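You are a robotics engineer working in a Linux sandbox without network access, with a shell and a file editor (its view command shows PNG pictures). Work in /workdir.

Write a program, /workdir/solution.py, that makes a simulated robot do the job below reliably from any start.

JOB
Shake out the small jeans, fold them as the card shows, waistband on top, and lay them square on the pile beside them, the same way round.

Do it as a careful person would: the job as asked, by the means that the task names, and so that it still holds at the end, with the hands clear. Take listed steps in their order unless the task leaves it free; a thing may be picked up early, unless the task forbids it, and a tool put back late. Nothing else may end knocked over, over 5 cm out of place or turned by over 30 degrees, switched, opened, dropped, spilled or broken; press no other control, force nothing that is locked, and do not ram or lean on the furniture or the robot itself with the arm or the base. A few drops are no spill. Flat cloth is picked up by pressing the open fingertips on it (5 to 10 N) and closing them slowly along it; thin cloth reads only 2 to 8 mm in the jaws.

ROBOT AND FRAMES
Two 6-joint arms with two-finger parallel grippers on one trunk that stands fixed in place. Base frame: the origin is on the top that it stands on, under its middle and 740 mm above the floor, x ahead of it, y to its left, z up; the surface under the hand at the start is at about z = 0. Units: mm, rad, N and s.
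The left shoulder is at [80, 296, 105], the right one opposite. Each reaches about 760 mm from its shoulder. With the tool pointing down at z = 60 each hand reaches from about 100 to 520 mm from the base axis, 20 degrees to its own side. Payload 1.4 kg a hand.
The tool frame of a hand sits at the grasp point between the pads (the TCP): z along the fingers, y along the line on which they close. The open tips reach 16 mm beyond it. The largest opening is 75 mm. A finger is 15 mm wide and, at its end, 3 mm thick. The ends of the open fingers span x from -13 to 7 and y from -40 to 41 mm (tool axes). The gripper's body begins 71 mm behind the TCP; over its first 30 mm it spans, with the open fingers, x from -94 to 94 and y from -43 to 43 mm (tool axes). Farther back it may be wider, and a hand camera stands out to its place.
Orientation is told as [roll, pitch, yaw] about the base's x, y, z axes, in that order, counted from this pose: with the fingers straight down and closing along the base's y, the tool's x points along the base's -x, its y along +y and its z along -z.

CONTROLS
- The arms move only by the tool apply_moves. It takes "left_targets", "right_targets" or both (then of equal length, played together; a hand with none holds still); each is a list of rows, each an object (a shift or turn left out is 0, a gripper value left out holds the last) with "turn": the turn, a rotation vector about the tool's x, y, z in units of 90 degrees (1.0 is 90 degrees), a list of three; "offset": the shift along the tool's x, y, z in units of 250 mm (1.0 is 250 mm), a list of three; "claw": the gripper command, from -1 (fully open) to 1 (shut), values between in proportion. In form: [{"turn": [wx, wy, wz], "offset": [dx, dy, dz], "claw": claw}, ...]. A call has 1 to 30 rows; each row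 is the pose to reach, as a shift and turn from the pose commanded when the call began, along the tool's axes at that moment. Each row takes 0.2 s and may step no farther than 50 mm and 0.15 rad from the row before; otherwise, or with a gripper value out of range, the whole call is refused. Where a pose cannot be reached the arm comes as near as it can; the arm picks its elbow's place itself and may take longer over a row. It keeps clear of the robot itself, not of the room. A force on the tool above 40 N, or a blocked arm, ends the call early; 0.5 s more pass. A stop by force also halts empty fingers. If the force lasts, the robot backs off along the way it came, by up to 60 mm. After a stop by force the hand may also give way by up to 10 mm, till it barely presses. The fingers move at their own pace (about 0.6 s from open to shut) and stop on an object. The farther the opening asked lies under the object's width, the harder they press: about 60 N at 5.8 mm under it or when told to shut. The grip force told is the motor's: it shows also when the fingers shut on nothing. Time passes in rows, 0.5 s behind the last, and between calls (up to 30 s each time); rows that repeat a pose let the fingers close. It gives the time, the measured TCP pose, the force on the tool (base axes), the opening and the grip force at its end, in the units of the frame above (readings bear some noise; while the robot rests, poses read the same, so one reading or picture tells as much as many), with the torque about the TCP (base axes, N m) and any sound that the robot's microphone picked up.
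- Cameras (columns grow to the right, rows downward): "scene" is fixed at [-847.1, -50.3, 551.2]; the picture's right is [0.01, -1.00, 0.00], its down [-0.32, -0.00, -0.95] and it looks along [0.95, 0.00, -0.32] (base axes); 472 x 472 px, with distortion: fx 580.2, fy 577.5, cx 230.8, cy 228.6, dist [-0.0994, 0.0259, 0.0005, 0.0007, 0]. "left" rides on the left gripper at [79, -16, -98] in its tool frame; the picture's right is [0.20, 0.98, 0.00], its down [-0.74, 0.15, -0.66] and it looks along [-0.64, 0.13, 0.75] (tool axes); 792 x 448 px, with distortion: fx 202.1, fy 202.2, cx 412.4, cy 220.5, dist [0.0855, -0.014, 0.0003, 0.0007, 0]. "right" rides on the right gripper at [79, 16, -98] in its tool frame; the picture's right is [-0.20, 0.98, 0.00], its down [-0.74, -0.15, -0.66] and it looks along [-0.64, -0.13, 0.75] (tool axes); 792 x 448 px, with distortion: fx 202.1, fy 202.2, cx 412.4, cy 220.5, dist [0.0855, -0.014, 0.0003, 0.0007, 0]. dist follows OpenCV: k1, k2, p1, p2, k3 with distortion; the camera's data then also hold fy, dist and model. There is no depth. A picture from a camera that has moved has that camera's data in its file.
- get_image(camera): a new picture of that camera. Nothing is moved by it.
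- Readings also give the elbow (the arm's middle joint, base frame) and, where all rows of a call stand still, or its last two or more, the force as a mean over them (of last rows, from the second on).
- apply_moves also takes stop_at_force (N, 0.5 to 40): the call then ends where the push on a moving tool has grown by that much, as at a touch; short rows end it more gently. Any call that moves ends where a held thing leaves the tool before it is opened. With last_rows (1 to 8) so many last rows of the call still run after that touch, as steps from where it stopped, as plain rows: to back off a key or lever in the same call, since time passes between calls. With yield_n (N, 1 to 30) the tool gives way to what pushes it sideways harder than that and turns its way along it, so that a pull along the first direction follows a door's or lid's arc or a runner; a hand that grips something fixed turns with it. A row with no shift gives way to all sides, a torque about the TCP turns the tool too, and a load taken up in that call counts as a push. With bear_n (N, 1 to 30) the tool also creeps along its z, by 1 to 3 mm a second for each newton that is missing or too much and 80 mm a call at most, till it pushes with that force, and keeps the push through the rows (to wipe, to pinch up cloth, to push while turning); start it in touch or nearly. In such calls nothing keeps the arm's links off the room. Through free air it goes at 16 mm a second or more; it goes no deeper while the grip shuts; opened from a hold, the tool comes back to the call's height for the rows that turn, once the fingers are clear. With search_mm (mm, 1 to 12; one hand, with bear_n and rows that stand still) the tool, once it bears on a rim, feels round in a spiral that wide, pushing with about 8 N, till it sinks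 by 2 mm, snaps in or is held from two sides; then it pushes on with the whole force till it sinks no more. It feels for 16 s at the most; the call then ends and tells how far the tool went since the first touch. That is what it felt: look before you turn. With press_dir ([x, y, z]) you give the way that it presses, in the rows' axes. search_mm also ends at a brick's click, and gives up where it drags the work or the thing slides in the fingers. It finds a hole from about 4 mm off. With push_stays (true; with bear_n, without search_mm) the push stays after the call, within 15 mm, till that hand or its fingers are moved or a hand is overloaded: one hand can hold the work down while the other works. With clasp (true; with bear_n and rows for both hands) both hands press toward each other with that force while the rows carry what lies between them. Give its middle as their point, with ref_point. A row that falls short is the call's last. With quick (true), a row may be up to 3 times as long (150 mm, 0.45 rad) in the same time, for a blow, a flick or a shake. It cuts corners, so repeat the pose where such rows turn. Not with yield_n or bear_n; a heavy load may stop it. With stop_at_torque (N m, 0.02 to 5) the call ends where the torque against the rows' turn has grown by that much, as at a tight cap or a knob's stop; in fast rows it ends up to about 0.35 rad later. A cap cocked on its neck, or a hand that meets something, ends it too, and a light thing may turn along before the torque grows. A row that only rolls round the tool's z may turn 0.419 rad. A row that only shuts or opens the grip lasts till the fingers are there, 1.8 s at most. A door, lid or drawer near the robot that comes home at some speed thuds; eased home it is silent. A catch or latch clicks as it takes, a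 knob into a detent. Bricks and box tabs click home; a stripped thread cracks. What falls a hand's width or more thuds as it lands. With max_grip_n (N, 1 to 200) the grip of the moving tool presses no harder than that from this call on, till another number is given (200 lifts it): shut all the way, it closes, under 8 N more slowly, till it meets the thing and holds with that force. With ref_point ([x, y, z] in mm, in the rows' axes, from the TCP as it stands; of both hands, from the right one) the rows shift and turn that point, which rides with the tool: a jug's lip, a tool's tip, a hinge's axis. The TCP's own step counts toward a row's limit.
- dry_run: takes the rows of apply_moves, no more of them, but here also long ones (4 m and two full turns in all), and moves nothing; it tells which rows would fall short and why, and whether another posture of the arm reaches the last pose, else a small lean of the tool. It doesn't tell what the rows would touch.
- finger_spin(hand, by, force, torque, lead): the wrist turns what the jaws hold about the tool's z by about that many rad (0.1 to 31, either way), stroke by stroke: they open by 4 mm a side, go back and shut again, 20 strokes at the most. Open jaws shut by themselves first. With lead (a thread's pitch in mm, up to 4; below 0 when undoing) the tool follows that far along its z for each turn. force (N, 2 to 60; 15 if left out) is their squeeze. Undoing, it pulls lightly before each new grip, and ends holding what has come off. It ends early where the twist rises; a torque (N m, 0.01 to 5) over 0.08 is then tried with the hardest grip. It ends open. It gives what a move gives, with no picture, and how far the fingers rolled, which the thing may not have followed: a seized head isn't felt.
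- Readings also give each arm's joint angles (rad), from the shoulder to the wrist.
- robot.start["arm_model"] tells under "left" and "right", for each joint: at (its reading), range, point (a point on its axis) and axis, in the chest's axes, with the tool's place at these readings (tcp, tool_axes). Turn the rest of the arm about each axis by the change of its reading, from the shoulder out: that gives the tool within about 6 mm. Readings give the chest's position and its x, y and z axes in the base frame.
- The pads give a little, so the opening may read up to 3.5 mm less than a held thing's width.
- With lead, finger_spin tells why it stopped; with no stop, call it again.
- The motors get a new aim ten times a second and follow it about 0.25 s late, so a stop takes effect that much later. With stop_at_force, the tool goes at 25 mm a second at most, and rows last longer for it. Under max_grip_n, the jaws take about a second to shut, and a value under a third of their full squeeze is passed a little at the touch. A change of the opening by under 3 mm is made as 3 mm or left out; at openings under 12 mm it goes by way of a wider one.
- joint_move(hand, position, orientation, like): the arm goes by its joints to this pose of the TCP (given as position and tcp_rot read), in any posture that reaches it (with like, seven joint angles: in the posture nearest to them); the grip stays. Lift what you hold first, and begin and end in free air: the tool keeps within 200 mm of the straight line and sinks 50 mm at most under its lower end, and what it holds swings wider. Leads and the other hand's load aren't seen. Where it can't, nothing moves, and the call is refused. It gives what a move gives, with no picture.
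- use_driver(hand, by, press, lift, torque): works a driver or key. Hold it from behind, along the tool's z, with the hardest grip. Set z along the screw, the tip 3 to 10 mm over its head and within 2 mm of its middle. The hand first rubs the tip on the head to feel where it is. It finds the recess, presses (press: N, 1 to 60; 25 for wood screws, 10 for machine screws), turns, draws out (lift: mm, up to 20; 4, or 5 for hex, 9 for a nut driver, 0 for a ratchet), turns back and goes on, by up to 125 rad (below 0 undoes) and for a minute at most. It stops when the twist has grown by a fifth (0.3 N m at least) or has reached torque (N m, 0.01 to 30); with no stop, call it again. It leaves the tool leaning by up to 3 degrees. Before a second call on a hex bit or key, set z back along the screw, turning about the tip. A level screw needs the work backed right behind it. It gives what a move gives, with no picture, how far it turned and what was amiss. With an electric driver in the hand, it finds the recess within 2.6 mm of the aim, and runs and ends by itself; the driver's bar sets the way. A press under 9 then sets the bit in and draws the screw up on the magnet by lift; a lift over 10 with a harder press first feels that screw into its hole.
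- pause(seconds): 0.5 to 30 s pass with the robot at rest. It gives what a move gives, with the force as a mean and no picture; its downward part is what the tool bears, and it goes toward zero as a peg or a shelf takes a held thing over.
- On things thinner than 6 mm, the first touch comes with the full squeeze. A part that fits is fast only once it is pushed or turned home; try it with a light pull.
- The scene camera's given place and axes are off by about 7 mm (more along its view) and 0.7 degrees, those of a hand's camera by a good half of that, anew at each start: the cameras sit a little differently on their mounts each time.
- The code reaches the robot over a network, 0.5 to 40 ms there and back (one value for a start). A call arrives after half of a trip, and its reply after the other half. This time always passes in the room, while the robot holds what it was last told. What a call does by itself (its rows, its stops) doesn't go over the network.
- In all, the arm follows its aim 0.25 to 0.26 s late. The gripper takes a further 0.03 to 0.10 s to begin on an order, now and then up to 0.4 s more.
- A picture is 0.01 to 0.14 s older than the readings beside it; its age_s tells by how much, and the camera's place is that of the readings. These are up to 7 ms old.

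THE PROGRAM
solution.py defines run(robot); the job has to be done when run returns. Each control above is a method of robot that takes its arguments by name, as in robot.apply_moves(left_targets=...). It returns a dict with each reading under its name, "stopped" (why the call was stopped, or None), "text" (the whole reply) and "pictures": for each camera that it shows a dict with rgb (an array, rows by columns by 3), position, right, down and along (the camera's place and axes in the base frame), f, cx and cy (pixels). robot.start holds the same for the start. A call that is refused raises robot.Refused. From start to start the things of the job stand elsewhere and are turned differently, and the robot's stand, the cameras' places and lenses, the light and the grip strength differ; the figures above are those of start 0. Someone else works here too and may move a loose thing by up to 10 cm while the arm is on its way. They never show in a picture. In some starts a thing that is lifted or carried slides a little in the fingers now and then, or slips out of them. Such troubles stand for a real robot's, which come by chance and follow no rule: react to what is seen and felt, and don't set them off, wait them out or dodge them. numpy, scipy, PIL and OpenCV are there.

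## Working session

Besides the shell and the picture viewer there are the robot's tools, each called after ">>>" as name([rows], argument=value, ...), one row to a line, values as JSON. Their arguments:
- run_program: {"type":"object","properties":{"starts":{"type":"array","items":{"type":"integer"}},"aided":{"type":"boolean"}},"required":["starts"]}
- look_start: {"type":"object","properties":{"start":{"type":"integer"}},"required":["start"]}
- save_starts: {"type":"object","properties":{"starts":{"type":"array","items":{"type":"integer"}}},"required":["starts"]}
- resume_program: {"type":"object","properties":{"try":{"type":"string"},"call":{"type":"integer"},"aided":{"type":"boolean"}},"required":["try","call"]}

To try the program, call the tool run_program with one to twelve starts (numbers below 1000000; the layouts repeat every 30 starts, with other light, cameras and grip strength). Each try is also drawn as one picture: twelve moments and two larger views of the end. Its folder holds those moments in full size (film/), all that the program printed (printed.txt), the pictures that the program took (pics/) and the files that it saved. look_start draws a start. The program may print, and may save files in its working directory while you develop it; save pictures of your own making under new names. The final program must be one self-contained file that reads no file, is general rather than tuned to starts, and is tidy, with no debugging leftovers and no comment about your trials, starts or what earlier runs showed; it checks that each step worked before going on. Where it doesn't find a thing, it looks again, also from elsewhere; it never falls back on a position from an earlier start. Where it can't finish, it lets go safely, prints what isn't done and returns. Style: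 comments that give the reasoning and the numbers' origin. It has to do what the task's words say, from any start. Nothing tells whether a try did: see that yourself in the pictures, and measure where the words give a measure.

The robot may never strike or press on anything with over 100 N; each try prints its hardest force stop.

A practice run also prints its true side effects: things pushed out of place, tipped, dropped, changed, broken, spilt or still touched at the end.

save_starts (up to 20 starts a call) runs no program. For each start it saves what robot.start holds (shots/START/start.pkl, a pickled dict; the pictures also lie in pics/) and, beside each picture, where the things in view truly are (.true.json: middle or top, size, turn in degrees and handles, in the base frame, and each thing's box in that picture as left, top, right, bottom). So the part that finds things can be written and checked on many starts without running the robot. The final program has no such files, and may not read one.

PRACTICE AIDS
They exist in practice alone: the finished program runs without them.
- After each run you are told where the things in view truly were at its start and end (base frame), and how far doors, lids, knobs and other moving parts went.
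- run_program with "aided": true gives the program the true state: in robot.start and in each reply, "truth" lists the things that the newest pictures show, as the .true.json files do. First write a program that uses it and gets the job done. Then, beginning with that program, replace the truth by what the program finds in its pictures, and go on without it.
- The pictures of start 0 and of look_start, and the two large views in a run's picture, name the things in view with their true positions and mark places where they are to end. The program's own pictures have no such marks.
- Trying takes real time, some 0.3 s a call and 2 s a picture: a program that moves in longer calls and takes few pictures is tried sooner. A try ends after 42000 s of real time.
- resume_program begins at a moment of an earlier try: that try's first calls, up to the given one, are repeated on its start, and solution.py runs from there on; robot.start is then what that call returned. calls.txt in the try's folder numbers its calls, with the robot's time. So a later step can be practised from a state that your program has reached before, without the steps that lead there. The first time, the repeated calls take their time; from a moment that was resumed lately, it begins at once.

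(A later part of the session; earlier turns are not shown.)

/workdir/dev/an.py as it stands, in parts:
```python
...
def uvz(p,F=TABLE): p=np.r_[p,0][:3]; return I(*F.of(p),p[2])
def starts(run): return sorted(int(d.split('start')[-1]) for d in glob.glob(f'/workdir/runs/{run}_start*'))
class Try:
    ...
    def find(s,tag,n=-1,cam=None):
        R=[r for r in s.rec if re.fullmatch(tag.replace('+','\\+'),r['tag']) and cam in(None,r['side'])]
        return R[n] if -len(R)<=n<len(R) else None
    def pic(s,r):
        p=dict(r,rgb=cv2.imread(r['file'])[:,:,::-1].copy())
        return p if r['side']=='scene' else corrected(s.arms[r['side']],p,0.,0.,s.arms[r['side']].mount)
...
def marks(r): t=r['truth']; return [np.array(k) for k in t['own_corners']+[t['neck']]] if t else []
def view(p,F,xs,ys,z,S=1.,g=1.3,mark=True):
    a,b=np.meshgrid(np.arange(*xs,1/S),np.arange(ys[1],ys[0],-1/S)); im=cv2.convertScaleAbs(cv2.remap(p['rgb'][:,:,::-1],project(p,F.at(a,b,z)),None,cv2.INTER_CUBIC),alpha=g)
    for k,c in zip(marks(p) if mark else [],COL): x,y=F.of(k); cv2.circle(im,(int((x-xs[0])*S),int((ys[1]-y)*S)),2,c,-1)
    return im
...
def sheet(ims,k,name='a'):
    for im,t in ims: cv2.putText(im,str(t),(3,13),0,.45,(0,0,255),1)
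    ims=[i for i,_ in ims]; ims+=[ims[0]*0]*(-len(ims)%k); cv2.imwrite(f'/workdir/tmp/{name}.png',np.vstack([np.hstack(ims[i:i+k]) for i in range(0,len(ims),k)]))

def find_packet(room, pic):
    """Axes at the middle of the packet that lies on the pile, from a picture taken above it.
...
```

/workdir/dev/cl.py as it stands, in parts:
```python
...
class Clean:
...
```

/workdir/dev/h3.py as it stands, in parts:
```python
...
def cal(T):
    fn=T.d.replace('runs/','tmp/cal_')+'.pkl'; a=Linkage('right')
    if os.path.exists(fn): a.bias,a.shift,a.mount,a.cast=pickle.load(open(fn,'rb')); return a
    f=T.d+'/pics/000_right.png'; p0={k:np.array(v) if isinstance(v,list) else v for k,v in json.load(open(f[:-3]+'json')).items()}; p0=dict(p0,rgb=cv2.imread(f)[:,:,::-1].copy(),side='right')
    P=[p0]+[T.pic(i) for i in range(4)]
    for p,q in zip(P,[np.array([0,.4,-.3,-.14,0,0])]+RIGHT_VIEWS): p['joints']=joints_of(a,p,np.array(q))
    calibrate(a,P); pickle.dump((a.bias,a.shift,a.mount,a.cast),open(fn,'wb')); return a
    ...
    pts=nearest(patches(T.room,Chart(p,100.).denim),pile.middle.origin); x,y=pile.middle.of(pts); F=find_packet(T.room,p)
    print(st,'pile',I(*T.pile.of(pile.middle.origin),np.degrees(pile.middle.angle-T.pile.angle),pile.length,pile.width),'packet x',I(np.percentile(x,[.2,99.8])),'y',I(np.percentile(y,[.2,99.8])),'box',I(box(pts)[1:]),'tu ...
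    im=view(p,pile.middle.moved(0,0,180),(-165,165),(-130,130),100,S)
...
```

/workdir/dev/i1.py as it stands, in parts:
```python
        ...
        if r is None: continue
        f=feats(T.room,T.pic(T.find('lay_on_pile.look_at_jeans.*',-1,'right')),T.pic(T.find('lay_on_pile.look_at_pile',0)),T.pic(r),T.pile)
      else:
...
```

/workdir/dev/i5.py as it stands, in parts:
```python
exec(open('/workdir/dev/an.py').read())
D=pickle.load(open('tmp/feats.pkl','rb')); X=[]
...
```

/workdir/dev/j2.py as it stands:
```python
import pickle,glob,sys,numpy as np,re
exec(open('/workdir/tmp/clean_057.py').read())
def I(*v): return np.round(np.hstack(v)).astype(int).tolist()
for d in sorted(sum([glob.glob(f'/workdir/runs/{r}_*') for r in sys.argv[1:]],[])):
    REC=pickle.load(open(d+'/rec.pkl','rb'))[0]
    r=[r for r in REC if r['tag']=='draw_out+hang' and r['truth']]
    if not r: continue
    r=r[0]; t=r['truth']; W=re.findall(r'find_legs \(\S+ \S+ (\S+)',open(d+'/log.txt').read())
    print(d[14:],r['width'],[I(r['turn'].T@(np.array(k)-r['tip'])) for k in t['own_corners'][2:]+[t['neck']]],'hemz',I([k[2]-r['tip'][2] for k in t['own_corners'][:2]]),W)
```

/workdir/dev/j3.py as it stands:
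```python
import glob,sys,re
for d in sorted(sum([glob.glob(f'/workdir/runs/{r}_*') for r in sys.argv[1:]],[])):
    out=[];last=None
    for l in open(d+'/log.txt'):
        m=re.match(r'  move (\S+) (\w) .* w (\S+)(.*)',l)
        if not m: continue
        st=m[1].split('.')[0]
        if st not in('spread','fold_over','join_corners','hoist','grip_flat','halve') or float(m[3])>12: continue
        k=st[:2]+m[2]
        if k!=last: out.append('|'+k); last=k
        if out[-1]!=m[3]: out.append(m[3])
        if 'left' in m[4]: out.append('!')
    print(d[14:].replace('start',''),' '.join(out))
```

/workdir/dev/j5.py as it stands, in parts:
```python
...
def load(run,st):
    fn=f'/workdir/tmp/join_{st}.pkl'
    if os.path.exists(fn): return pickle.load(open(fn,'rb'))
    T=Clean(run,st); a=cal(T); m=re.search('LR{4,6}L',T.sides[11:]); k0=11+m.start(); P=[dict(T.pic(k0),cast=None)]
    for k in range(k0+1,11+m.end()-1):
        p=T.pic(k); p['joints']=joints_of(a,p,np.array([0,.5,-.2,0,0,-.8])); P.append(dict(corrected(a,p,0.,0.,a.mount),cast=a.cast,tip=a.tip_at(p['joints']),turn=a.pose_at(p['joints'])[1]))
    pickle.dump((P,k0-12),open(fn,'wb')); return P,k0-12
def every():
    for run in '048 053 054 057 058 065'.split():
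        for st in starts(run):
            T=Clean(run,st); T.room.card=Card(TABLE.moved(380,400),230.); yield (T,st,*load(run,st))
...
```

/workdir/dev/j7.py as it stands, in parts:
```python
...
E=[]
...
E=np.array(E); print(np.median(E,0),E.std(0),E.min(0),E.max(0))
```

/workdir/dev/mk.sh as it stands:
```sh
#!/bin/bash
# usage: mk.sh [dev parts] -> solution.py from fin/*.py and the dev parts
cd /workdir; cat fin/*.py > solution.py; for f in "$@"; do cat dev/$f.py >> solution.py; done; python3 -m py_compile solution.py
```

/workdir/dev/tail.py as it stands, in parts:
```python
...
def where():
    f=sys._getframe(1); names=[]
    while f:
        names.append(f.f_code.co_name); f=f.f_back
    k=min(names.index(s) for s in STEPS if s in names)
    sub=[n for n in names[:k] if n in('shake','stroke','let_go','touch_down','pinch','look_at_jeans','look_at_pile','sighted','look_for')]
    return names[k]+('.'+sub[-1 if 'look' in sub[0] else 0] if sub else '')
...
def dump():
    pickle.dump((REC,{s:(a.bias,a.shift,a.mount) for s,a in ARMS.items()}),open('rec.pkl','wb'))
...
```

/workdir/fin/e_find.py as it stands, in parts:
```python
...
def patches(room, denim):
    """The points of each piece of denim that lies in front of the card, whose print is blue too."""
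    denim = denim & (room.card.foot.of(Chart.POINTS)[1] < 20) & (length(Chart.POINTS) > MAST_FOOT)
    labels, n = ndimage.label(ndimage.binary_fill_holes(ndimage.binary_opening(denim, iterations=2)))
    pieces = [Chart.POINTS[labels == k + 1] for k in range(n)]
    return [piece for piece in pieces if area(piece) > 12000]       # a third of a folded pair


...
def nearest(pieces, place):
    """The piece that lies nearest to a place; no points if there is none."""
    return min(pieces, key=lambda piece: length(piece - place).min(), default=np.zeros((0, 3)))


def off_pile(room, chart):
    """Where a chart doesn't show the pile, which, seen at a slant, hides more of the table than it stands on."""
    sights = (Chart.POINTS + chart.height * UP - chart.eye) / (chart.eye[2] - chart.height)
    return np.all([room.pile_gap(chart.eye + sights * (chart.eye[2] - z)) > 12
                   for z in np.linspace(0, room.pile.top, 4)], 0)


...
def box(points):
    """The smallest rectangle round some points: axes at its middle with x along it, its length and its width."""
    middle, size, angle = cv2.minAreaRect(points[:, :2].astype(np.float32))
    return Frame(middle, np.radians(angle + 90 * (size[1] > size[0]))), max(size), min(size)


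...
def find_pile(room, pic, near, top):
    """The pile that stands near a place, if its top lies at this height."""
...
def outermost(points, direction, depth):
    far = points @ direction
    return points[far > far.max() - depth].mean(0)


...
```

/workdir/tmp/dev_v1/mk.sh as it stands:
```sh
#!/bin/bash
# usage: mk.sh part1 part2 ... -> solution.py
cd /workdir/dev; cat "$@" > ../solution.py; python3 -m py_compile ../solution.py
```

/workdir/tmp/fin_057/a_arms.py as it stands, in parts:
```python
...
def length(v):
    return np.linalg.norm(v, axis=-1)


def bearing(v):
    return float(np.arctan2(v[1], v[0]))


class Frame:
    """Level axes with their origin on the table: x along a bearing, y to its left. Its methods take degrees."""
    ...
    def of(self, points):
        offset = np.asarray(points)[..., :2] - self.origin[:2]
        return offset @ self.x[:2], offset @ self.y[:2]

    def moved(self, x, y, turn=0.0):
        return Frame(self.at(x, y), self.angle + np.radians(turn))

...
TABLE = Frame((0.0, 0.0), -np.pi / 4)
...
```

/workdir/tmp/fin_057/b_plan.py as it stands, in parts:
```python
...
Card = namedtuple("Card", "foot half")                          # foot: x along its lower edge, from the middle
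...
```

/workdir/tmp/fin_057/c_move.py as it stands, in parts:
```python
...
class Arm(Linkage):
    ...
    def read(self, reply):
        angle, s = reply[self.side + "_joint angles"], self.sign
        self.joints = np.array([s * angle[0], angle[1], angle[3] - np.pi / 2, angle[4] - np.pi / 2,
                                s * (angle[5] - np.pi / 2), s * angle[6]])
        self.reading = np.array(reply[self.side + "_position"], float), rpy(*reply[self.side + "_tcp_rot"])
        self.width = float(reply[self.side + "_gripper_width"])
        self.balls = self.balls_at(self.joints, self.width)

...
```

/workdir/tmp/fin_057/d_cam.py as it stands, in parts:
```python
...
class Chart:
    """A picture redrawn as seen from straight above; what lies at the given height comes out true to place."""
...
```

```bash
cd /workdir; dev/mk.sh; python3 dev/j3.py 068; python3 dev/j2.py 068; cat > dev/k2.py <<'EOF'
# aided run: seam sequence, corner offsets at the hoist, end views
exec(open('/workdir/dev/an.py').read())
ims=[]; S=1.4
for run in sys.argv[1:]:
  for st in starts(run):
    T=Try(run,st); r=T.find('hoist+f'); c=np.array(r['truth']['own_corners'][2:]) if r['truth'] else None
    print(st,[l.split('@')[1] for l in T.log if l.startswith(('SEAM','OFF'))],'gap',c is not None and I(r['turn'].T@(c[0]-c[1])))
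    T.room.card=Card(TABLE.moved(380,400),230.); T.room.pile=None
    a=T.arms['right']; cast=lambda p:dict(p,cast=None)
    pile=find_pile(T.room,cast(T.pic(T.find('lay_on_pile.look_at_pile'))),T.pile.origin,69.); T.room.pile=pile; p=cast(T.pic(T.find('inspect')))
    pts=nearest(patches(T.room,Chart(p,100.).denim),pile.middle.origin); x,y=pile.middle.of(pts); F=find_packet(T.room,p)
    print('     packet x',I(np.percentile(x,[.2,99.8])),'y',I(np.percentile(y,[.2,99.8])),'box',I(box(pts)[1:]),'turn',I(np.degrees(F.angle-pile.middle.angle)))
    im=view(p,pile.middle.moved(0,0,180),(-165,165),(-130,130),100,S,mark=False)
    for g,c in((0,(0,255,0)),(25,(0,0,255))): cv2.rectangle(im,(int((165-120-g)*S),int((130-93-g)*S)),(int((165+120+g)*S),int((130+93+g)*S)),c,1)
    ims.append((im,st))
sheet(ims,4)
EOF
python3 dev/k2.py 068
```

```text
068_1686 |spr 2.8 |for 2.8 |jor 2.8 7.6 7.0 |hor 6.8 |grr 6.8 |grl 5.6 |grr 6.8 4.4
068_1748 |spr 3.2 3.0 |for 3.0 |jor 3.0 7.1 6.7 |hor 6.7 |grr 6.7 |grl 5.8 |grr 6.7 4.6 4.4
068_1779 |spr 2.9 2.6 |for 2.6 |jor 2.6 7.7 6.4 |hor 6.4 |grr 6.4 |grl 5.8 |grr 6.4 4.5
068_2306 |spr 3.9 3.6 |for 3.6 |jor 3.6 6.6 6.4 |hor 6.4 |grr 6.4 |grl 5.9 |grr 6.4 4.6 4.5
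068_2399 |spr 3.1 |for 2.8 |jor 2.8 4.7 |hor 4.7 |grr 4.7 |grl 7.1 |grr 4.7
068_3112 |spr 2.8 2.5 |for 2.5 |jor 2.5 6.4 6.2 |hor 6.2 |grr 6.2 |grl 5.9 |grr 6.2 4.5
068_3143 |spr 3.6 3.2 |for 3.2 |jor 3.2 6.8 6.4 |hor 6.8 |grr 6.8 |grl 5.2 |grr 6.8 4.4
068_3329 |spr 3.8 3.4 |for 3.4 |jor 3.4 3.6 7.6 7.0 |hor 7.0 |grr 7.0 |grl 5.4 |grr 7.0 4.8
068_3453 |spr 2.3 |for 2.3 |jor 2.3 6.6 6.2 |hor 6.2 |grr 6.2 |grl 6.2 |grr 6.2 5.1
068_3515 |spr 4.2 3.9 |for 3.9 |jor 3.9 6.5 6.2 |hor 6.2 |grr 6.0 |grl 5.2 |grr 6.0 4.7 4.4
068_3732 |spr 4.2 3.8 |for 3.8 |jor 3.8 5.8 |hor 5.8 |grr 5.8 |grl 6.1 |grr 5.4 4.5
068_3794 |spr 3.9 3.6 |for 3.6 |jor 3.6 4.7 |hor 4.7 4.4 |grr 4.4 |grl 5.2 |grr 4.4 4.7
068_start1686 4.4 [[-67, 13, -31], [-57, 20, -8], [-24, 72, 32]] hemz [-590, -578] ['126']
068_start1748 4.4 [[-75, 13, -43], [-64, 21, -21], [-49, 69, 19]] hemz [-588, -572] ['117']
068_start1779 4.5 [[-60, 10, -26], [-57, 19, -21], [-21, 68, 37]] hemz [-590, -583] ['125', '128']
068_start2306 4.5 [[-72, 11, -34], [-66, 22, -16], [-29, 75, 24]] hemz [-588, -577] ['141', '148', '154', '148', '150']
068_start2399 4.7 [[-70, 0, -45], [-75, 19, -22], [-28, 53, 33]] hemz [-574, -570] ['140', '141', '144', '141']
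068_start3112 4.5 [[-61, 15, -24], [-59, 24, -12], [-23, 57, 52]] hemz [-588, -585] ['131', '134']
068_start3143 4.4 [[-70, 20, -40], [-64, 24, -16], [-44, 76, 20]] hemz [-582, -577] ['120', '124']
068_start3329 4.8 [[-77, 14, -31], [-67, 31, -13], [-29, 74, 34]] hemz [-577, -569] ['125']
068_start3453 4.7 [[-70, 14, -35], [-68, 23, -16], [-34, 84, 12]] hemz [-585, -572] ['126']
068_start3515 4.4 [[-82, 14, -40], [-73, 17, -41], [-44, 87, 1]] hemz [-588, -572] ['115']
068_start3732 4.5 [[-75, 12, -32], [-67, 19, -34], [-34, 79, 25]] hemz [-590, -575] ['132', '134']
068_start3794 4.7 [[-70, 10, -32], [-84, 29, -28], [-27, 91, 17]] hemz [-572, -581] ['129']
1686 ['147 [-8, 4]', '159 [0, -17]', '164 [2, -10]', '165 [1, -3]'] gap [-11, -3, -21]
     packet x [-118, 122] y [-90, 88] box [239, 183] turn [3]
1748 ['148 [-4, -12]', '160 [1, -38]', '177 [10, -43]', '189 [-7, -21]', '191 [7, -11]', '191 [7, -2]'] gap [-8, -3, -21]
     packet x [-130, 110] y [-75, 95] box [244, 174] turn [1]
1779 ['160 [-6, 8]', '163 [-6, 2]', '164 [1, -1]', '159 [5, -1]', '160 [1, -2]'] gap [-2, -3, -8]
     packet x [-125, 119] y [-92, 90] box [243, 184] turn [3]
2306 ['148 [-9, -6]', '156 [-8, -10]', '159 [2, -9]', '157 [-3, -5]', '158 [4, -2]', '158 [-1, -1]'] gap [-8, -3, -19]
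     packet x [-130, 112] y [-75, 105] box [243, 180] turn [-3]
2399 ['150 [-8, 7]', '156 [-3, -13]', '161 [3, -10]', '160 [2, -3]', '162 [1, -3]'] gap [3, -1, -24]
     packet x [-102, 128] y [-83, 89] box [234, 176] turn [2]
3112 ['146 [-19, 8]', '153 [-9, -8]', '157 [0, -9]', '156 [6, -6]', '156 [0, -1]'] gap [-1, -2, -13]
     packet x [-117, 121] y [-86, 90] box [242, 176] turn [2]
3143 ['156 [-1, -23]', '171 [1, -42]', '185 [4, -33]', '188 [12, -4]', '187 [2, -2]'] gap [1, -2, -27]
     packet x [-114, 134] y [-85, 91] box [245, 183] turn [4]
3329 ['149 [-11, 3]', '163 [2, -19]', '171 [6, -10]', '171 [1, -1]'] gap [-8, 1, -23]
     packet x [-122, 118] y [-86, 90] box [240, 180] turn [1]
3453 ['155 [-4, -13]', '163 [-1, -21]', '168 [1, -12]', '173 [5, -2]', '173 [0, -2]'] gap [0, -3, -24]
     packet x [-121, 135] y [-83, 89] box [258, 176] turn [-1]
3515 ['148 [-2, -3]', '153 [-8, -7]', '154 [1, -6]', '151 [-4, -2]', '151 [0, -3]'] gap [-6, -2, -2]
     packet x [-127, 115] y [-77, 89] box [242, 170] turn [-1]
3732 ['146 [-10, -5]', '152 [-10, -8]', '154 [0, -7]', '151 [-1, -2]'] gap [-8, -2, 1]
     packet x [-124, 116] y [-88, 96] box [242, 188] turn [1]
3794 ['152 [-4, 0]', '159 [-12, 0]', '153 [-4, -1]', '136 [16, -10]', '135 [8, -7]', '140 [14, -8]'] gap [24, 2, -9]
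     packet x [-112, 132] y [-93, 89] box [240, 184] turn [5]
```

View /workdir/tmp/a.png

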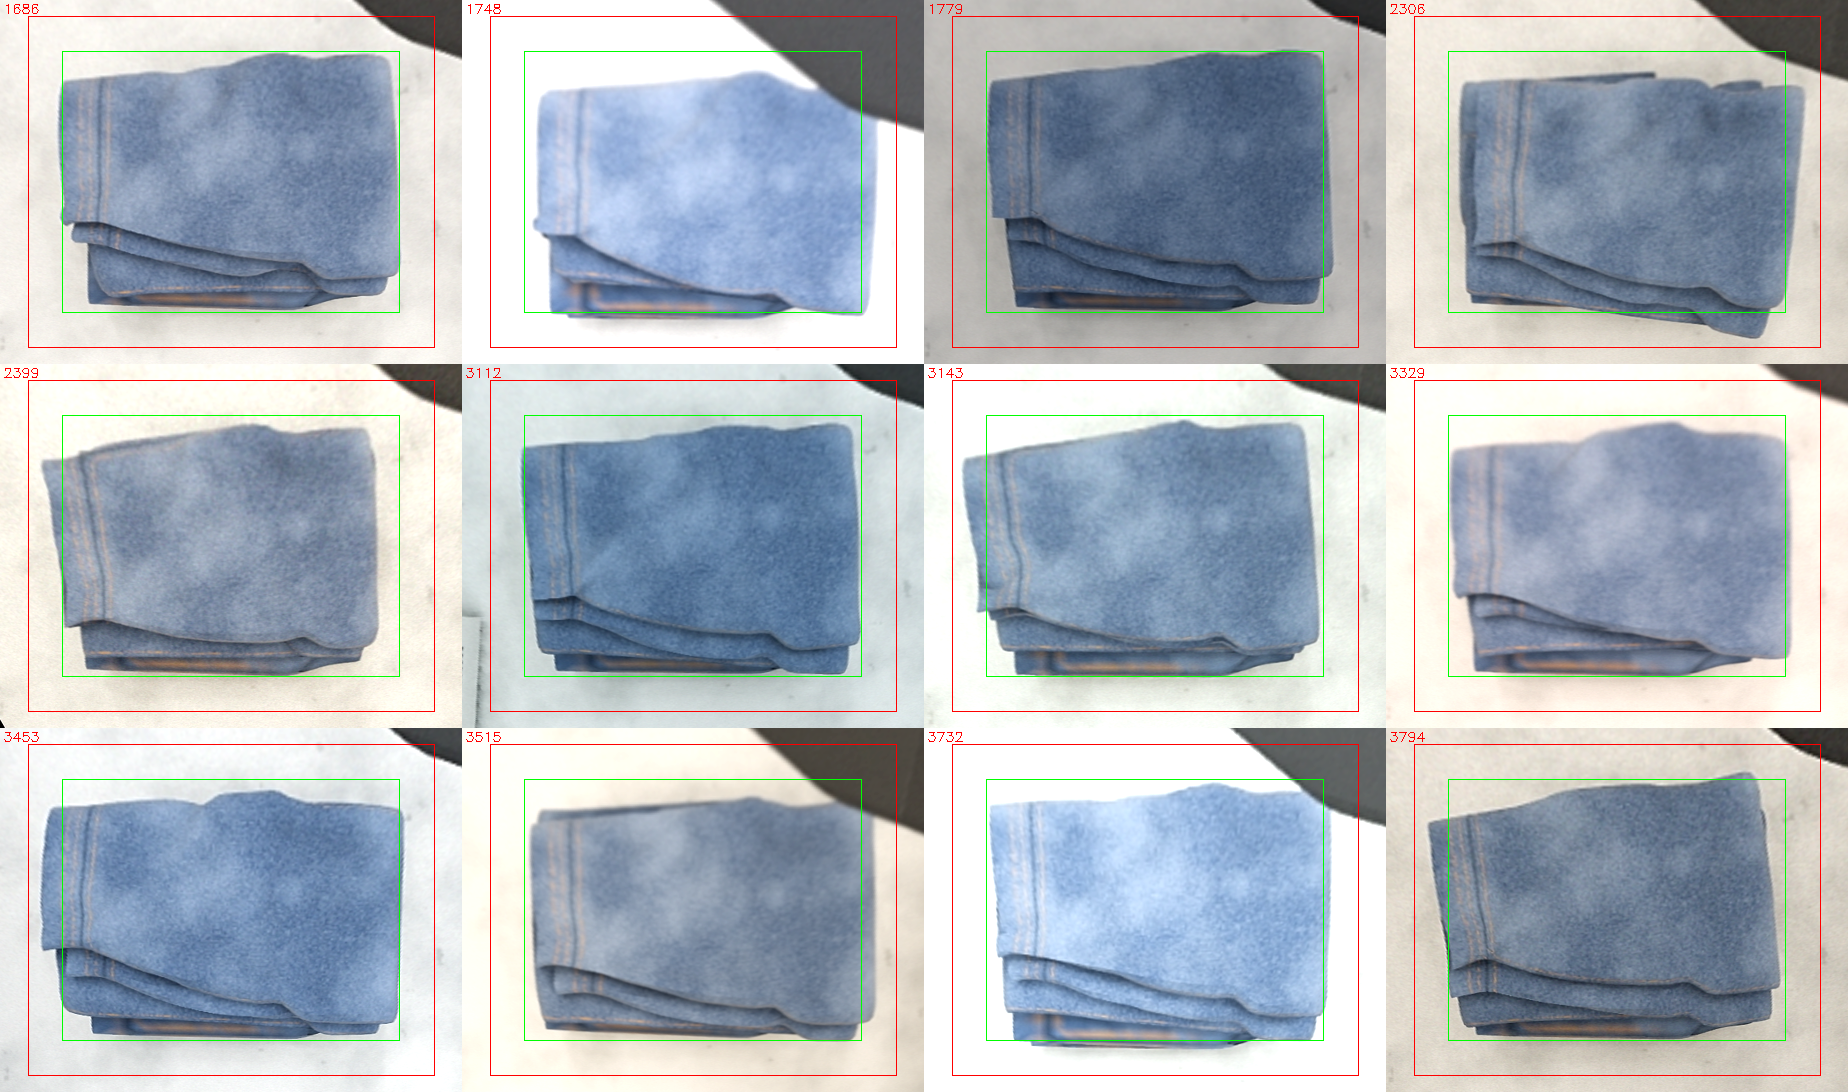

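```bash
cd /workdir; cat > dev/k3.py <<'EOF'
exec(open('/workdir/dev/an.py').read())
ims=[]
for st in sys.argv[2:]:
    T=Try(sys.argv[1],st)
    R=[r for r in T.rec if r['side']=='right' and r['tag'].startswith(('fold_over','join_corners'))][2:]
    for r in R:
        print(st,r['tag'],uvz(r['tip']),[uvz(k) for k in marks(r)[2:]])
        ims.append((cv2.convertScaleAbs(cv2.resize(T.pic(r)['rgb'][60:280,280:540,::-1],None,fx=1.35,fy=1.35),alpha=1.3),st))
    ims+=[(ims[0][0]*0,'')]*(5-len(R))
sheet(ims,5)
EOF
python3 dev/k3.py 068 3794 1748 3143 2306; grep -E "join_corners" runs/068_start3794/log.txt | grep move
```

```text
3794 fold_over [460, 32, 52] [[470, 28, 62], [481, 48, 13], [455, -58, 29]]
3794 join_corners [469, 45, 5] [[478, 40, 15], [489, 52, 13], [464, -40, 40]]
3794 join_corners [460, 54, 5] [[469, 49, 16], [487, 53, 15], [465, -32, 44]]
3794 join_corners [455, 62, 6] [[464, 58, 17], [487, 56, 14], [465, -21, 45]]
3794 join_corners+shut [460, 77, 1] [[462, 63, 12], [489, 57, 13], [464, -28, 45]]
3794 join_corners+shut [457, 74, 4] [[467, 73, 13], [491, 64, 15], [471, -11, 43]]
1748 fold_over [536, 82, 53] [[546, 79, 54], [557, 136, 12], [587, 34, 19]]
1748 join_corners [547, 127, 7] [[556, 127, 9], [557, 161, 11], [602, 70, 21]]
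1748 join_corners [551, 142, 7] [[559, 142, 10], [556, 165, 4], [602, 77, 22]]
1748 join_corners [544, 152, 7] [[553, 153, 9], [554, 168, 1], [597, 88, 25]]
1748 join_corners+shut [543, 165, 0] [[553, 151, 20], [554, 163, 2], [598, 81, 23]]
1748 join_corners+shut [543, 160, 3] [[549, 164, 24], [547, 161, 4], [597, 96, 24]]
3143 fold_over [506, 92, 51] [[516, 86, 59], [518, 140, 14], [556, 46, 21]]
3143 join_corners [513, 131, 12] [[523, 131, 21], [516, 148, 2], [556, 61, 22]]
3143 join_corners [501, 132, 12] [[512, 132, 18], [515, 148, 2], [550, 68, 24]]
3143 join_corners+shut [497, 145, 4] [[507, 136, 24], [515, 146, 2], [552, 62, 23]]
3143 join_corners+shut [497, 138, 7] [[503, 147, 26], [505, 140, 5], [548, 78, 24]]
2306 fold_over [480, 55, 52] [[491, 50, 63], [500, 74, 8], [485, -34, 24]]
2306 join_corners [487, 71, 7] [[496, 66, 18], [503, 83, 7], [494, -18, 24]]
2306 join_corners [492, 73, 8] [[501, 70, 19], [505, 85, 4], [494, -18, 22]]
2306 join_corners [486, 76, 6] [[497, 73, 18], [503, 85, 3], [494, -15, 23]]
2306 join_corners+shut [488, 89, 2] [[494, 74, 12], [500, 78, 3], [489, -23, 26]]
2306 join_corners+shut [486, 82, 5] [[495, 82, 17], [492, 82, 5], [496, -12, 23]]
  move join_corners r 3 t 88.2 cpu 0.8 wall 543 tip [464, 40, 32] err [-4, -4, 0] F [-1, 0, 0] w 3.6 
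  move join_corners.touch_down r 2 t 89.1 cpu 0.0 wall 554 tip [467, 44, 31] err [-3, -4, -1] F [-1, 0, 0] w 3.6 
  move join_corners.touch_down r 3 t 90.2 cpu 0.0 wall 567 tip [469, 45, 5] err [-1, 2, 6] F [1, 0, 2] w 3.6 
  move join_corners r 3 t 92.1 cpu 0.8 wall 591 tip [460, 52, 30] err [1, -3, -2] F [1, 0, -1] w 3.6 
  move join_corners.touch_down r 2 t 93.0 cpu 0.0 wall 600 tip [459, 54, 31] err [0, -4, -3] F [0, 0, -1] w 3.6 
  move join_corners.touch_down r 3 t 94.2 cpu 0.0 wall 613 tip [460, 54, 5] err [2, 2, 4] F [0, 0, 2] w 3.6 
  move join_corners r 3 t 96.1 cpu 0.8 wall 634 tip [454, 63, 27] err [0, -2, -5] F [0, 0, 0] w 3.6 
  move join_corners.touch_down r 2 t 97.0 cpu 0.0 wall 642 tip [455, 64, 34] err [0, -2, -2] F [1, 0, 1] w 3.6 
  move join_corners.touch_down r 2 t 97.9 cpu 0.0 wall 650 tip [455, 65, 35] err [1, -1, 1] F [0, 0, -1] w 3.6 
  move join_corners.touch_down r 3 t 99.0 cpu 0.0 wall 662 tip [455, 62, 6] err [1, 1, 5] F [2, 0, 2] w 3.6 
  move join_corners.stroke r 7 t 101.0 cpu 0.1 wall 687 tip [460, 77, 1] err [-4, -7, 6] F [-2, 0, 2] w 48.4 
  move join_corners.stroke r 7 t 103.0 cpu 0.0 wall 710 tip [457, 74, 4] err [-6, -2, 11] F [-1, 0, 4] w 4.7 
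  move join_corners r 2 t 103.9 cpu 0.0 wall 722 tip [454, 68, 48] err [-2, 1, -3] F [0, 0, -3] w 4.7 
```

View /workdir/tmp/a.png

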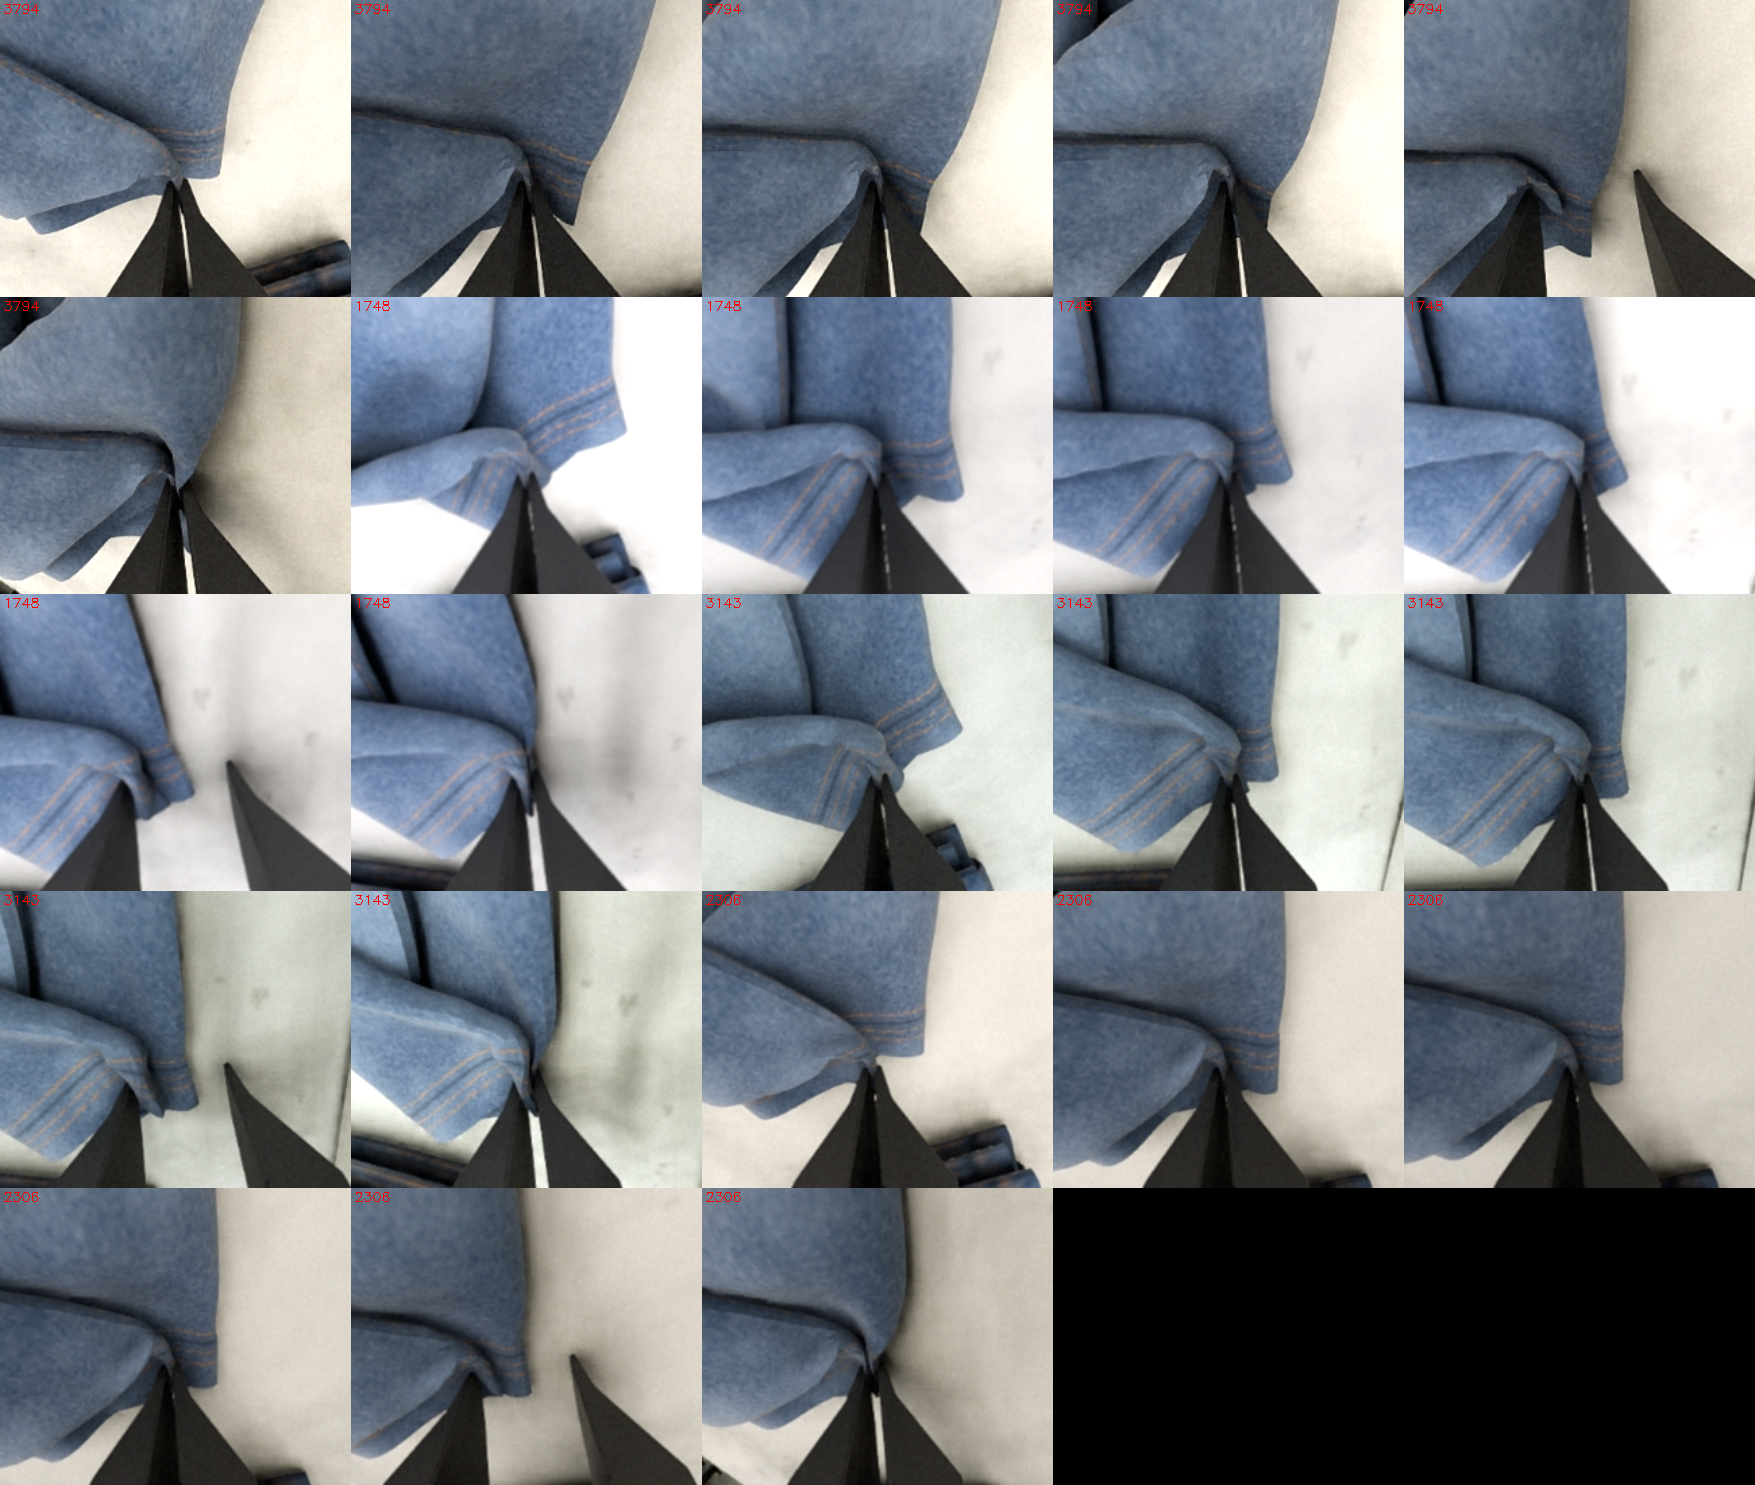

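```bash
cd /workdir; cat > dev/k4.py <<'EOF'
exec(open('/workdir/dev/j5.py').read().rsplit("if __name__",1)[0])
def pins():
    for T,st,P,lay in every():
        for p in P[4:]: yield T.room,st,p
    for run in '047 049 052 068'.split():
        for st in starts(run):
            T=Try(run,st); a=T.arms['right']; cast=cal(Clean(run,st)).cast
            for r in T.rec:
                if r['tag']=='join_corners' and r['side']=='right': yield T.room,f'{run[1:]}/{st}',dict(T.pic(r),cast=cast)
D=[]
for room,st,p in pins():
    W=Frame(p['tip'],bearing(p['turn'][:,1])).moved(0,0,90).moved(-10,-17); ch=Chart(p,p['tip'][2]+2)
    i,j=np.unravel_index(length(Chart.POINTS-W.origin).argmin(),ch.blue.shape); s=np.s_[i-40:i+40,j-40:j+40]
    D.append(dict(st=st,xy=np.dstack(W.of(Chart.POINTS[s])),blue=ch.blue[s],light=ch.light[s],off=off_pile(room,ch)[s],im=view(p,W,(-25,50),(-35,35),p['tip'][2]+2,2.,1.5,False)))
pickle.dump(D,open('tmp/pins.pkl','wb')); print(len(D))
EOF
time python3 dev/k4.py; grep -n "^class Chart" -A28 fin/*.py | cut -d- -f3- | cut -c1-170; cat > dev/k5.py <<'EOF'
exec(open('/workdir/dev/an.py').read())
D=pickle.load(open('tmp/pins.pkl','rb'))
def est(d,b=.14,l=.2,direction=-130,it=1):
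    m=ndimage.binary_opening((d['blue']>b)&(d['light']>l),iterations=2)&d['off']; P=np.c_[d['xy'][m],np.zeros(m.sum())]; near=P[length(P)<55]; g=Frame([0,0,0.],0.)
    for _ in range(it):
        g=Frame(outermost(near,g.moved(0,0,direction).x,3),g.angle); x,y=g.of(P[abs(length(P-g.origin)-45)<5]); a=np.degrees(np.arctan2(y,x)[x>abs(y)]); g=g.moved(0,0,np.clip(np.percentile(a,1)+4,-25,25))
    return g,P
ims=[];E=[]
for d in D:
    e=[est(d),est(d,direction=-135),est(d,direction=-130,it=2),est(d,l=.1,direction=-130,it=2)]; o=np.array([k[0].origin[:2] for k in e]); E.append((o-o[1]).ravel())
    if length(o-o[1]).max()>2.5 or d['st']=='68/3794':
        im=d['im'].copy()
        for p in e[0][1]: cv2.circle(im,(int((p[0]+25)*2),int((35-p[1])*2)),0,(0,200,0),-1)
        for p,c in zip(o,((0,0,255),(255,0,255),(0,255,255),(255,255,255))): cv2.circle(im,(int((p[0]+25)*2),int((35-p[1])*2)),2,c,-1)
        ims.append((cv2.resize(im,None,fx=1.5,fy=1.5),d['st']))
print(np.percentile(E,[0,5,50,95,100],axis=0)); sheet(ims,7)
EOF
python3 dev/k5.py
```

```text
258
fin/d_cam.py:38:class Chart:
    """A picture redrawn as seen from straight above; what lies at the given height comes out true to place."""
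    CELL = 2.0
    POINTS = TABLE.at(*np.meshgrid(np.arange(-200, 1000, CELL), np.arange(-280, 500, CELL), indexing="ij"))

    def __init__(self, pic, height):
        self.height, self.eye = height, pic["position"]
        self.rgb, self.seen = sampled(pic, self.POINTS + height * UP)
        self.seen &= length((self.POINTS - pic["position"])[..., :2]) < 2.0 * pic["position"][2]    # not too slanting
        # Blue against red, counted from the light table's, doesn't change with shade or colour cast.
        blue, light = np.log((self.rgb[..., 2] + 8) / (self.rgb[..., 0] + 8)), self.rgb.sum(-1)
        if not self.seen.any():
            raise Trouble("the camera doesn't show the table")
        self.cast = pic.get("cast") or np.median(blue[self.seen & (light >= np.percentile(light[self.seen], 70))])
        self.blue = blue - self.cast
        self.light = light / (np.percentile(light[self.seen], 80) + 1)
        # Denim has 0.3 to 0.6; closing bridges its yellow stitches.
        self.denim = ndimage.binary_closing(self.seen & (ndimage.gaussian_filter(self.blue, 0.7) > 0.14), iterations=2)


def viewpoint(arm, points, avoid=()):
    """A posture from which the hand's camera sees all these points, from as near and as steeply as it can."""
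    lens = arm.robot.start["pictures"][arm.side]
    free = ndimage.distance_transform_edt(unhidden(arm.side, lens["rgb"].shape))

    def merit(q):
        place, axes = arm.camera_on(*arm.pose_at(q))
        sight = points - place[:, None]
        far, uv = length(sight), pixels(lens, sight @ np.swapaxes(axes, 1, 2))
[[ -0.1  -1.9   0.    0.   -6.9  -3.5 -25.1  -3.5]
 [  0.   -0.9   0.    0.   -1.2  -1.6  -1.3  -1.6]
 [  0.5  -0.2   0.    0.    0.    0.    0.    0. ]
 [  1.2   0.    0.    0.    2.5   0.7   2.5   0.8]
 [  2.7   0.3   0.    0.    6.3  13.5   6.3  23.5]]
real	1m51.692s
user	1m55.818s
sys	0m10.124s
```

View /workdir/tmp/a.png

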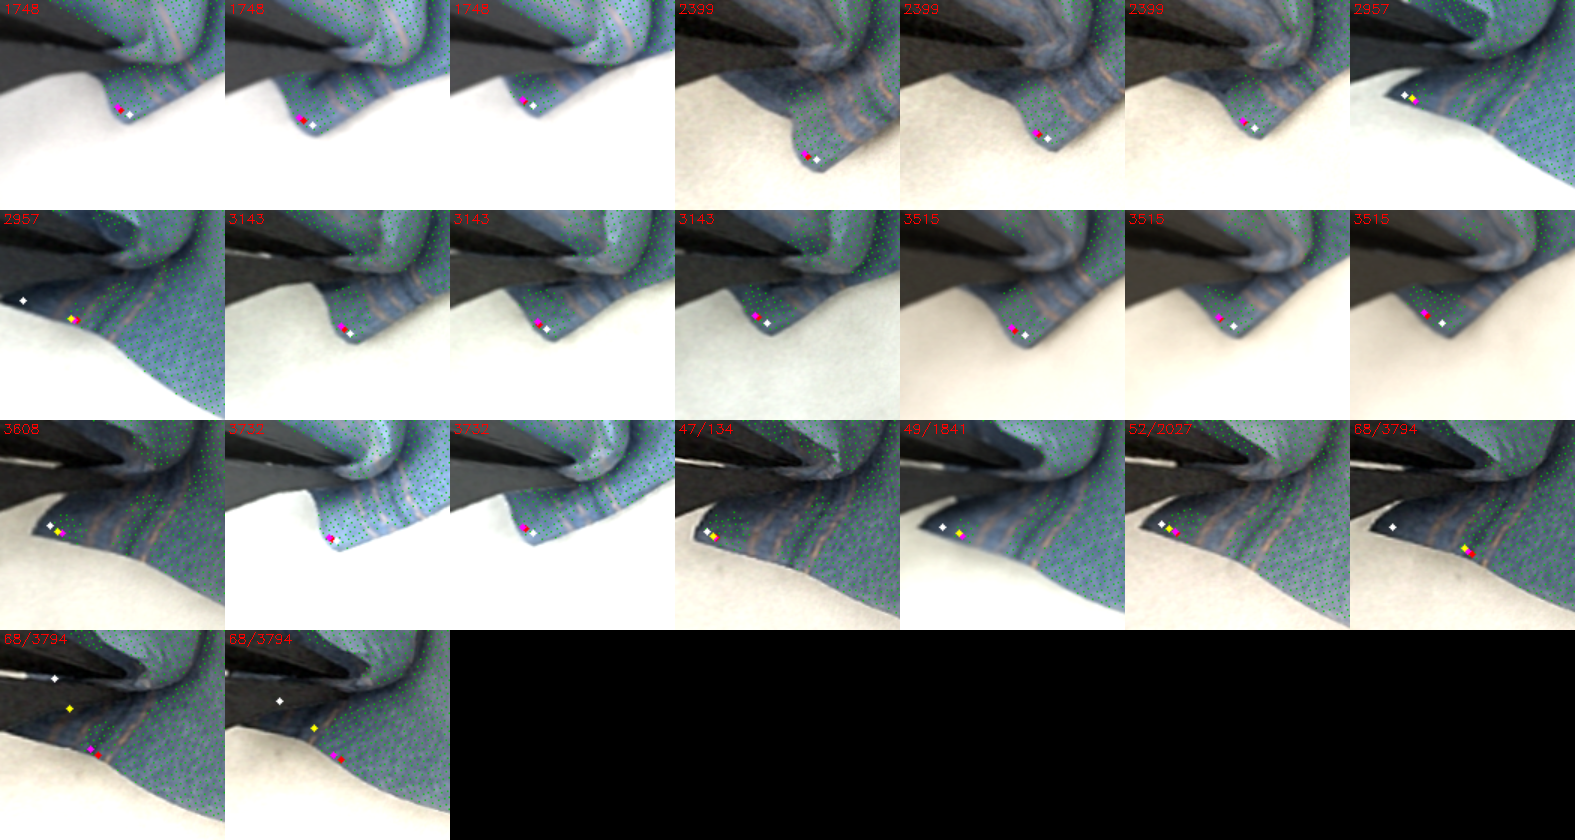

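```bash
cd /workdir; cat > dev/k6.py <<'EOF'
exec(open('/workdir/dev/k5.py').read().split('ims=[];E')[0])
Ls=(.2,.16,.13,.11,.09,.07,0)
for d in D:
    o=np.array([est(d,l=l,direction=-135)[0].origin[:2] for l in Ls])
    if length(o-o[0]).max()>1.5: print(d['st'],[I(k) for k in o])
F=[]
for d in D:
    x,y=d['xy'][...,0],d['xy'][...,1]; m=(x<-15)&(x>-40)&(abs(y-9)<2.5); F.append([np.median(d['light'][m]),np.median(d['blue'][m]),np.percentile(d['blue'][m],90)])
print(np.percentile(F,[0,5,50,95,100],axis=0).round(2).tolist())
EOF
python3 dev/k6.py
```

```text
2399 [[18, -16], [16, -14], [16, -14], [16, -14], [16, -14], [16, -14], [16, -14]]
2399 [[20, -9], [20, -9], [16, -5], [13, -3], [13, -3], [13, -3], [13, -3]]
2399 [[14, -5], [13, -4], [13, -3], [12, -3], [12, -3], [12, -3], [12, -3]]
2430 [[6, 4], [4, 4], [4, 4], [4, 4], [4, 4], [4, 4], [4, 4]]
2957 [[-3, 1], [-5, 2], [-5, 2], [-5, 2], [-5, 2], [-5, 2], [-5, 2]]
2957 [[0, -2], [0, -2], [0, -2], [0, -2], [-16, 4], [-16, 4], [-16, 4]]
3608 [[-4, -3], [-6, -2], [-6, -2], [-6, -2], [-6, -2], [-6, -2], [-6, -2]]
3794 [[0, -4], [-2, -2], [-2, -2], [-2, -2], [-2, -2], [-2, -2], [-2, -2]]
47/134 [[-12, -4], [-13, -3], [-13, -3], [-13, -3], [-13, -3], [-13, -3], [-13, -3]]
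49/1841 [[-4, -4], [-7, -3], [-7, -3], [-7, -3], [-10, -1], [-10, -1], [-10, -1]]
52/2027 [[-8, -2], [-11, -1], [-11, -1], [-11, -1], [-11, -1], [-11, -1], [-11, -1]]
68/3794 [[14, -9], [-7, -3], [-7, -3], [-10, -1], [-10, -1], [-10, -1], [-10, -1]]
68/3794 [[11, -7], [11, -7], [11, -7], [11, -7], [-1, 1], [-1, 1], [-1, 1]]
[[0.13, -0.12, -0.1], [0.15, -0.1, -0.08], [0.18, -0.0, 0.01], [0.24, 0.1, 0.12], [0.61, 0.12, 0.27]]
```

```bash
cd /workdir && grep -n "^def sampled" -A10 fin/d_cam.py; grep -n "^def unhidden" -A10 fin/d_cam.py; cat > dev/k7.py <<'EOF'
exec(open('/workdir/dev/an.py').read())
D=pickle.load(open('tmp/pins.pkl','rb'))
def est(d,m):
    m=ndimage.binary_opening(m,iterations=2)&d['off']; P=np.c_[d['xy'][m],np.zeros(m.sum())]; return outermost(P[length(P)<55],np.array([-.7071,-.7071,0]),3)[:2]
for d in D:
    B,L=d['blue'],d['light']; x,y=d['xy'][...,0],d['xy'][...,1]; m=(x<-15)&(x>-40)&(abs(y-9)<2.5); f=np.median(B[m])
    r=np.hypot(x,y); dark=(r<55)&(L<.25); f2=np.percentile(B[dark],30) if dark.any() else 0
    o=np.array([est(d,k) for k in((B>.14)&(L>.2),B>.14,B>np.where(L>.2,.14,.18),B>np.where(L>.25,.14,f2+.1),B>np.where(L>.25,.14,f2+.07))])
    if length(o-o[0]).max()>2.2 or d['st']=='68/3794':
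        c=(length(d['xy']-o[-1]-[2,1])<4); print(d['st'],[I(k) for k in o],'finger %.2f %.2f  corner blue %.2f light %.2f'%(f,f2,np.median(B[c]),np.median(L[c])))
EOF
python3 dev/k7.py
```

```text
30:def sampled(pic, points):
31-    """The colours that a picture shows at a grid of places, and which of them it sees."""
32-    rgb = cv2.GaussianBlur(pic["rgb"].astype(np.float32), (0, 0), 0.6)
33-    uv = pixels(pic, (points - pic["position"]) @ axes_of(pic).T).astype(np.float32)
34-    seen = cv2.remap(unhidden(pic["side"], rgb.shape), uv, None, cv2.INTER_NEAREST) > 0
35-    return cv2.remap(rgb, uv, None, cv2.INTER_LINEAR), seen
36-
37-
38-class Chart:
39-    """A picture redrawn as seen from straight above; what lies at the given height comes out true to place."""
40-    CELL = 2.0
23:def unhidden(side, shape):
24-    """Where a hand's picture shows the room."""
25-    free = np.zeros(shape[:2], np.uint8)
26-    free[2:-2, 2:-2] = 1
27-    return cv2.fillPoly(free, [HAND_OUTLINE * [-1, 1] + [825, 0] if side == "left" else HAND_OUTLINE], 0)
28-
29-
30-def sampled(pic, points):
31-    """The colours that a picture shows at a grid of places, and which of them it sees."""
32-    rgb = cv2.GaussianBlur(pic["rgb"].astype(np.float32), (0, 0), 0.6)
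33-    uv = pixels(pic, (points - pic["position"]) @ axes_of(pic).T).astype(np.float32)
2399 [[18, -16], [16, -14], [16, -14], [15, -12], [13, -11]] finger -0.10 -0.10  corner blue 0.16 light 0.50
2399 [[20, -9], [13, -3], [13, -3], [9, 1], [9, 1]] finger -0.11 -0.11  corner blue 0.07 light 0.44
2399 [[14, -5], [12, -3], [12, -3], [11, -2], [11, -2]] finger -0.12 -0.12  corner blue 0.28 light 0.42
2957 [[0, -2], [-16, 4], [-16, 3], [-16, 3], [-16, 3]] finger 0.11 0.08  corner blue 0.42 light 0.18
3608 [[-4, -3], [-6, -2], [-6, -2], [-6, -2], [-6, -2]] finger -0.02 -0.02  corner blue 0.36 light 0.27
3794 [[0, -4], [-2, -2], [-2, -2], [-2, -2], [-2, -2]] finger -0.04 -0.05  corner blue 0.35 light 0.26
49/1841 [[-4, -4], [-10, -1], [-10, -1], [-10, -1], [-10, -1]] finger 0.01 0.00  corner blue 0.36 light 0.25
52/2027 [[-8, -2], [-11, -1], [-11, -1], [-11, -1], [-11, -1]] finger -0.04 -0.06  corner blue 0.30 light 0.30
68/3794 [[14, -9], [-10, -1], [-10, -1], [-10, -1], [-10, -1]] finger 0.02 0.01  corner blue 0.35 light 0.22
68/3794 [[5, -5], [5, -5], [5, -5], [5, -5], [-14, 2]] finger 0.02 0.00  corner blue 0.33 light 0.14
68/3794 [[11, -7], [-1, 1], [-1, 1], [-1, 1], [-2, 1]] finger 0.00 -0.00  corner blue 0.35 light 0.15
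```

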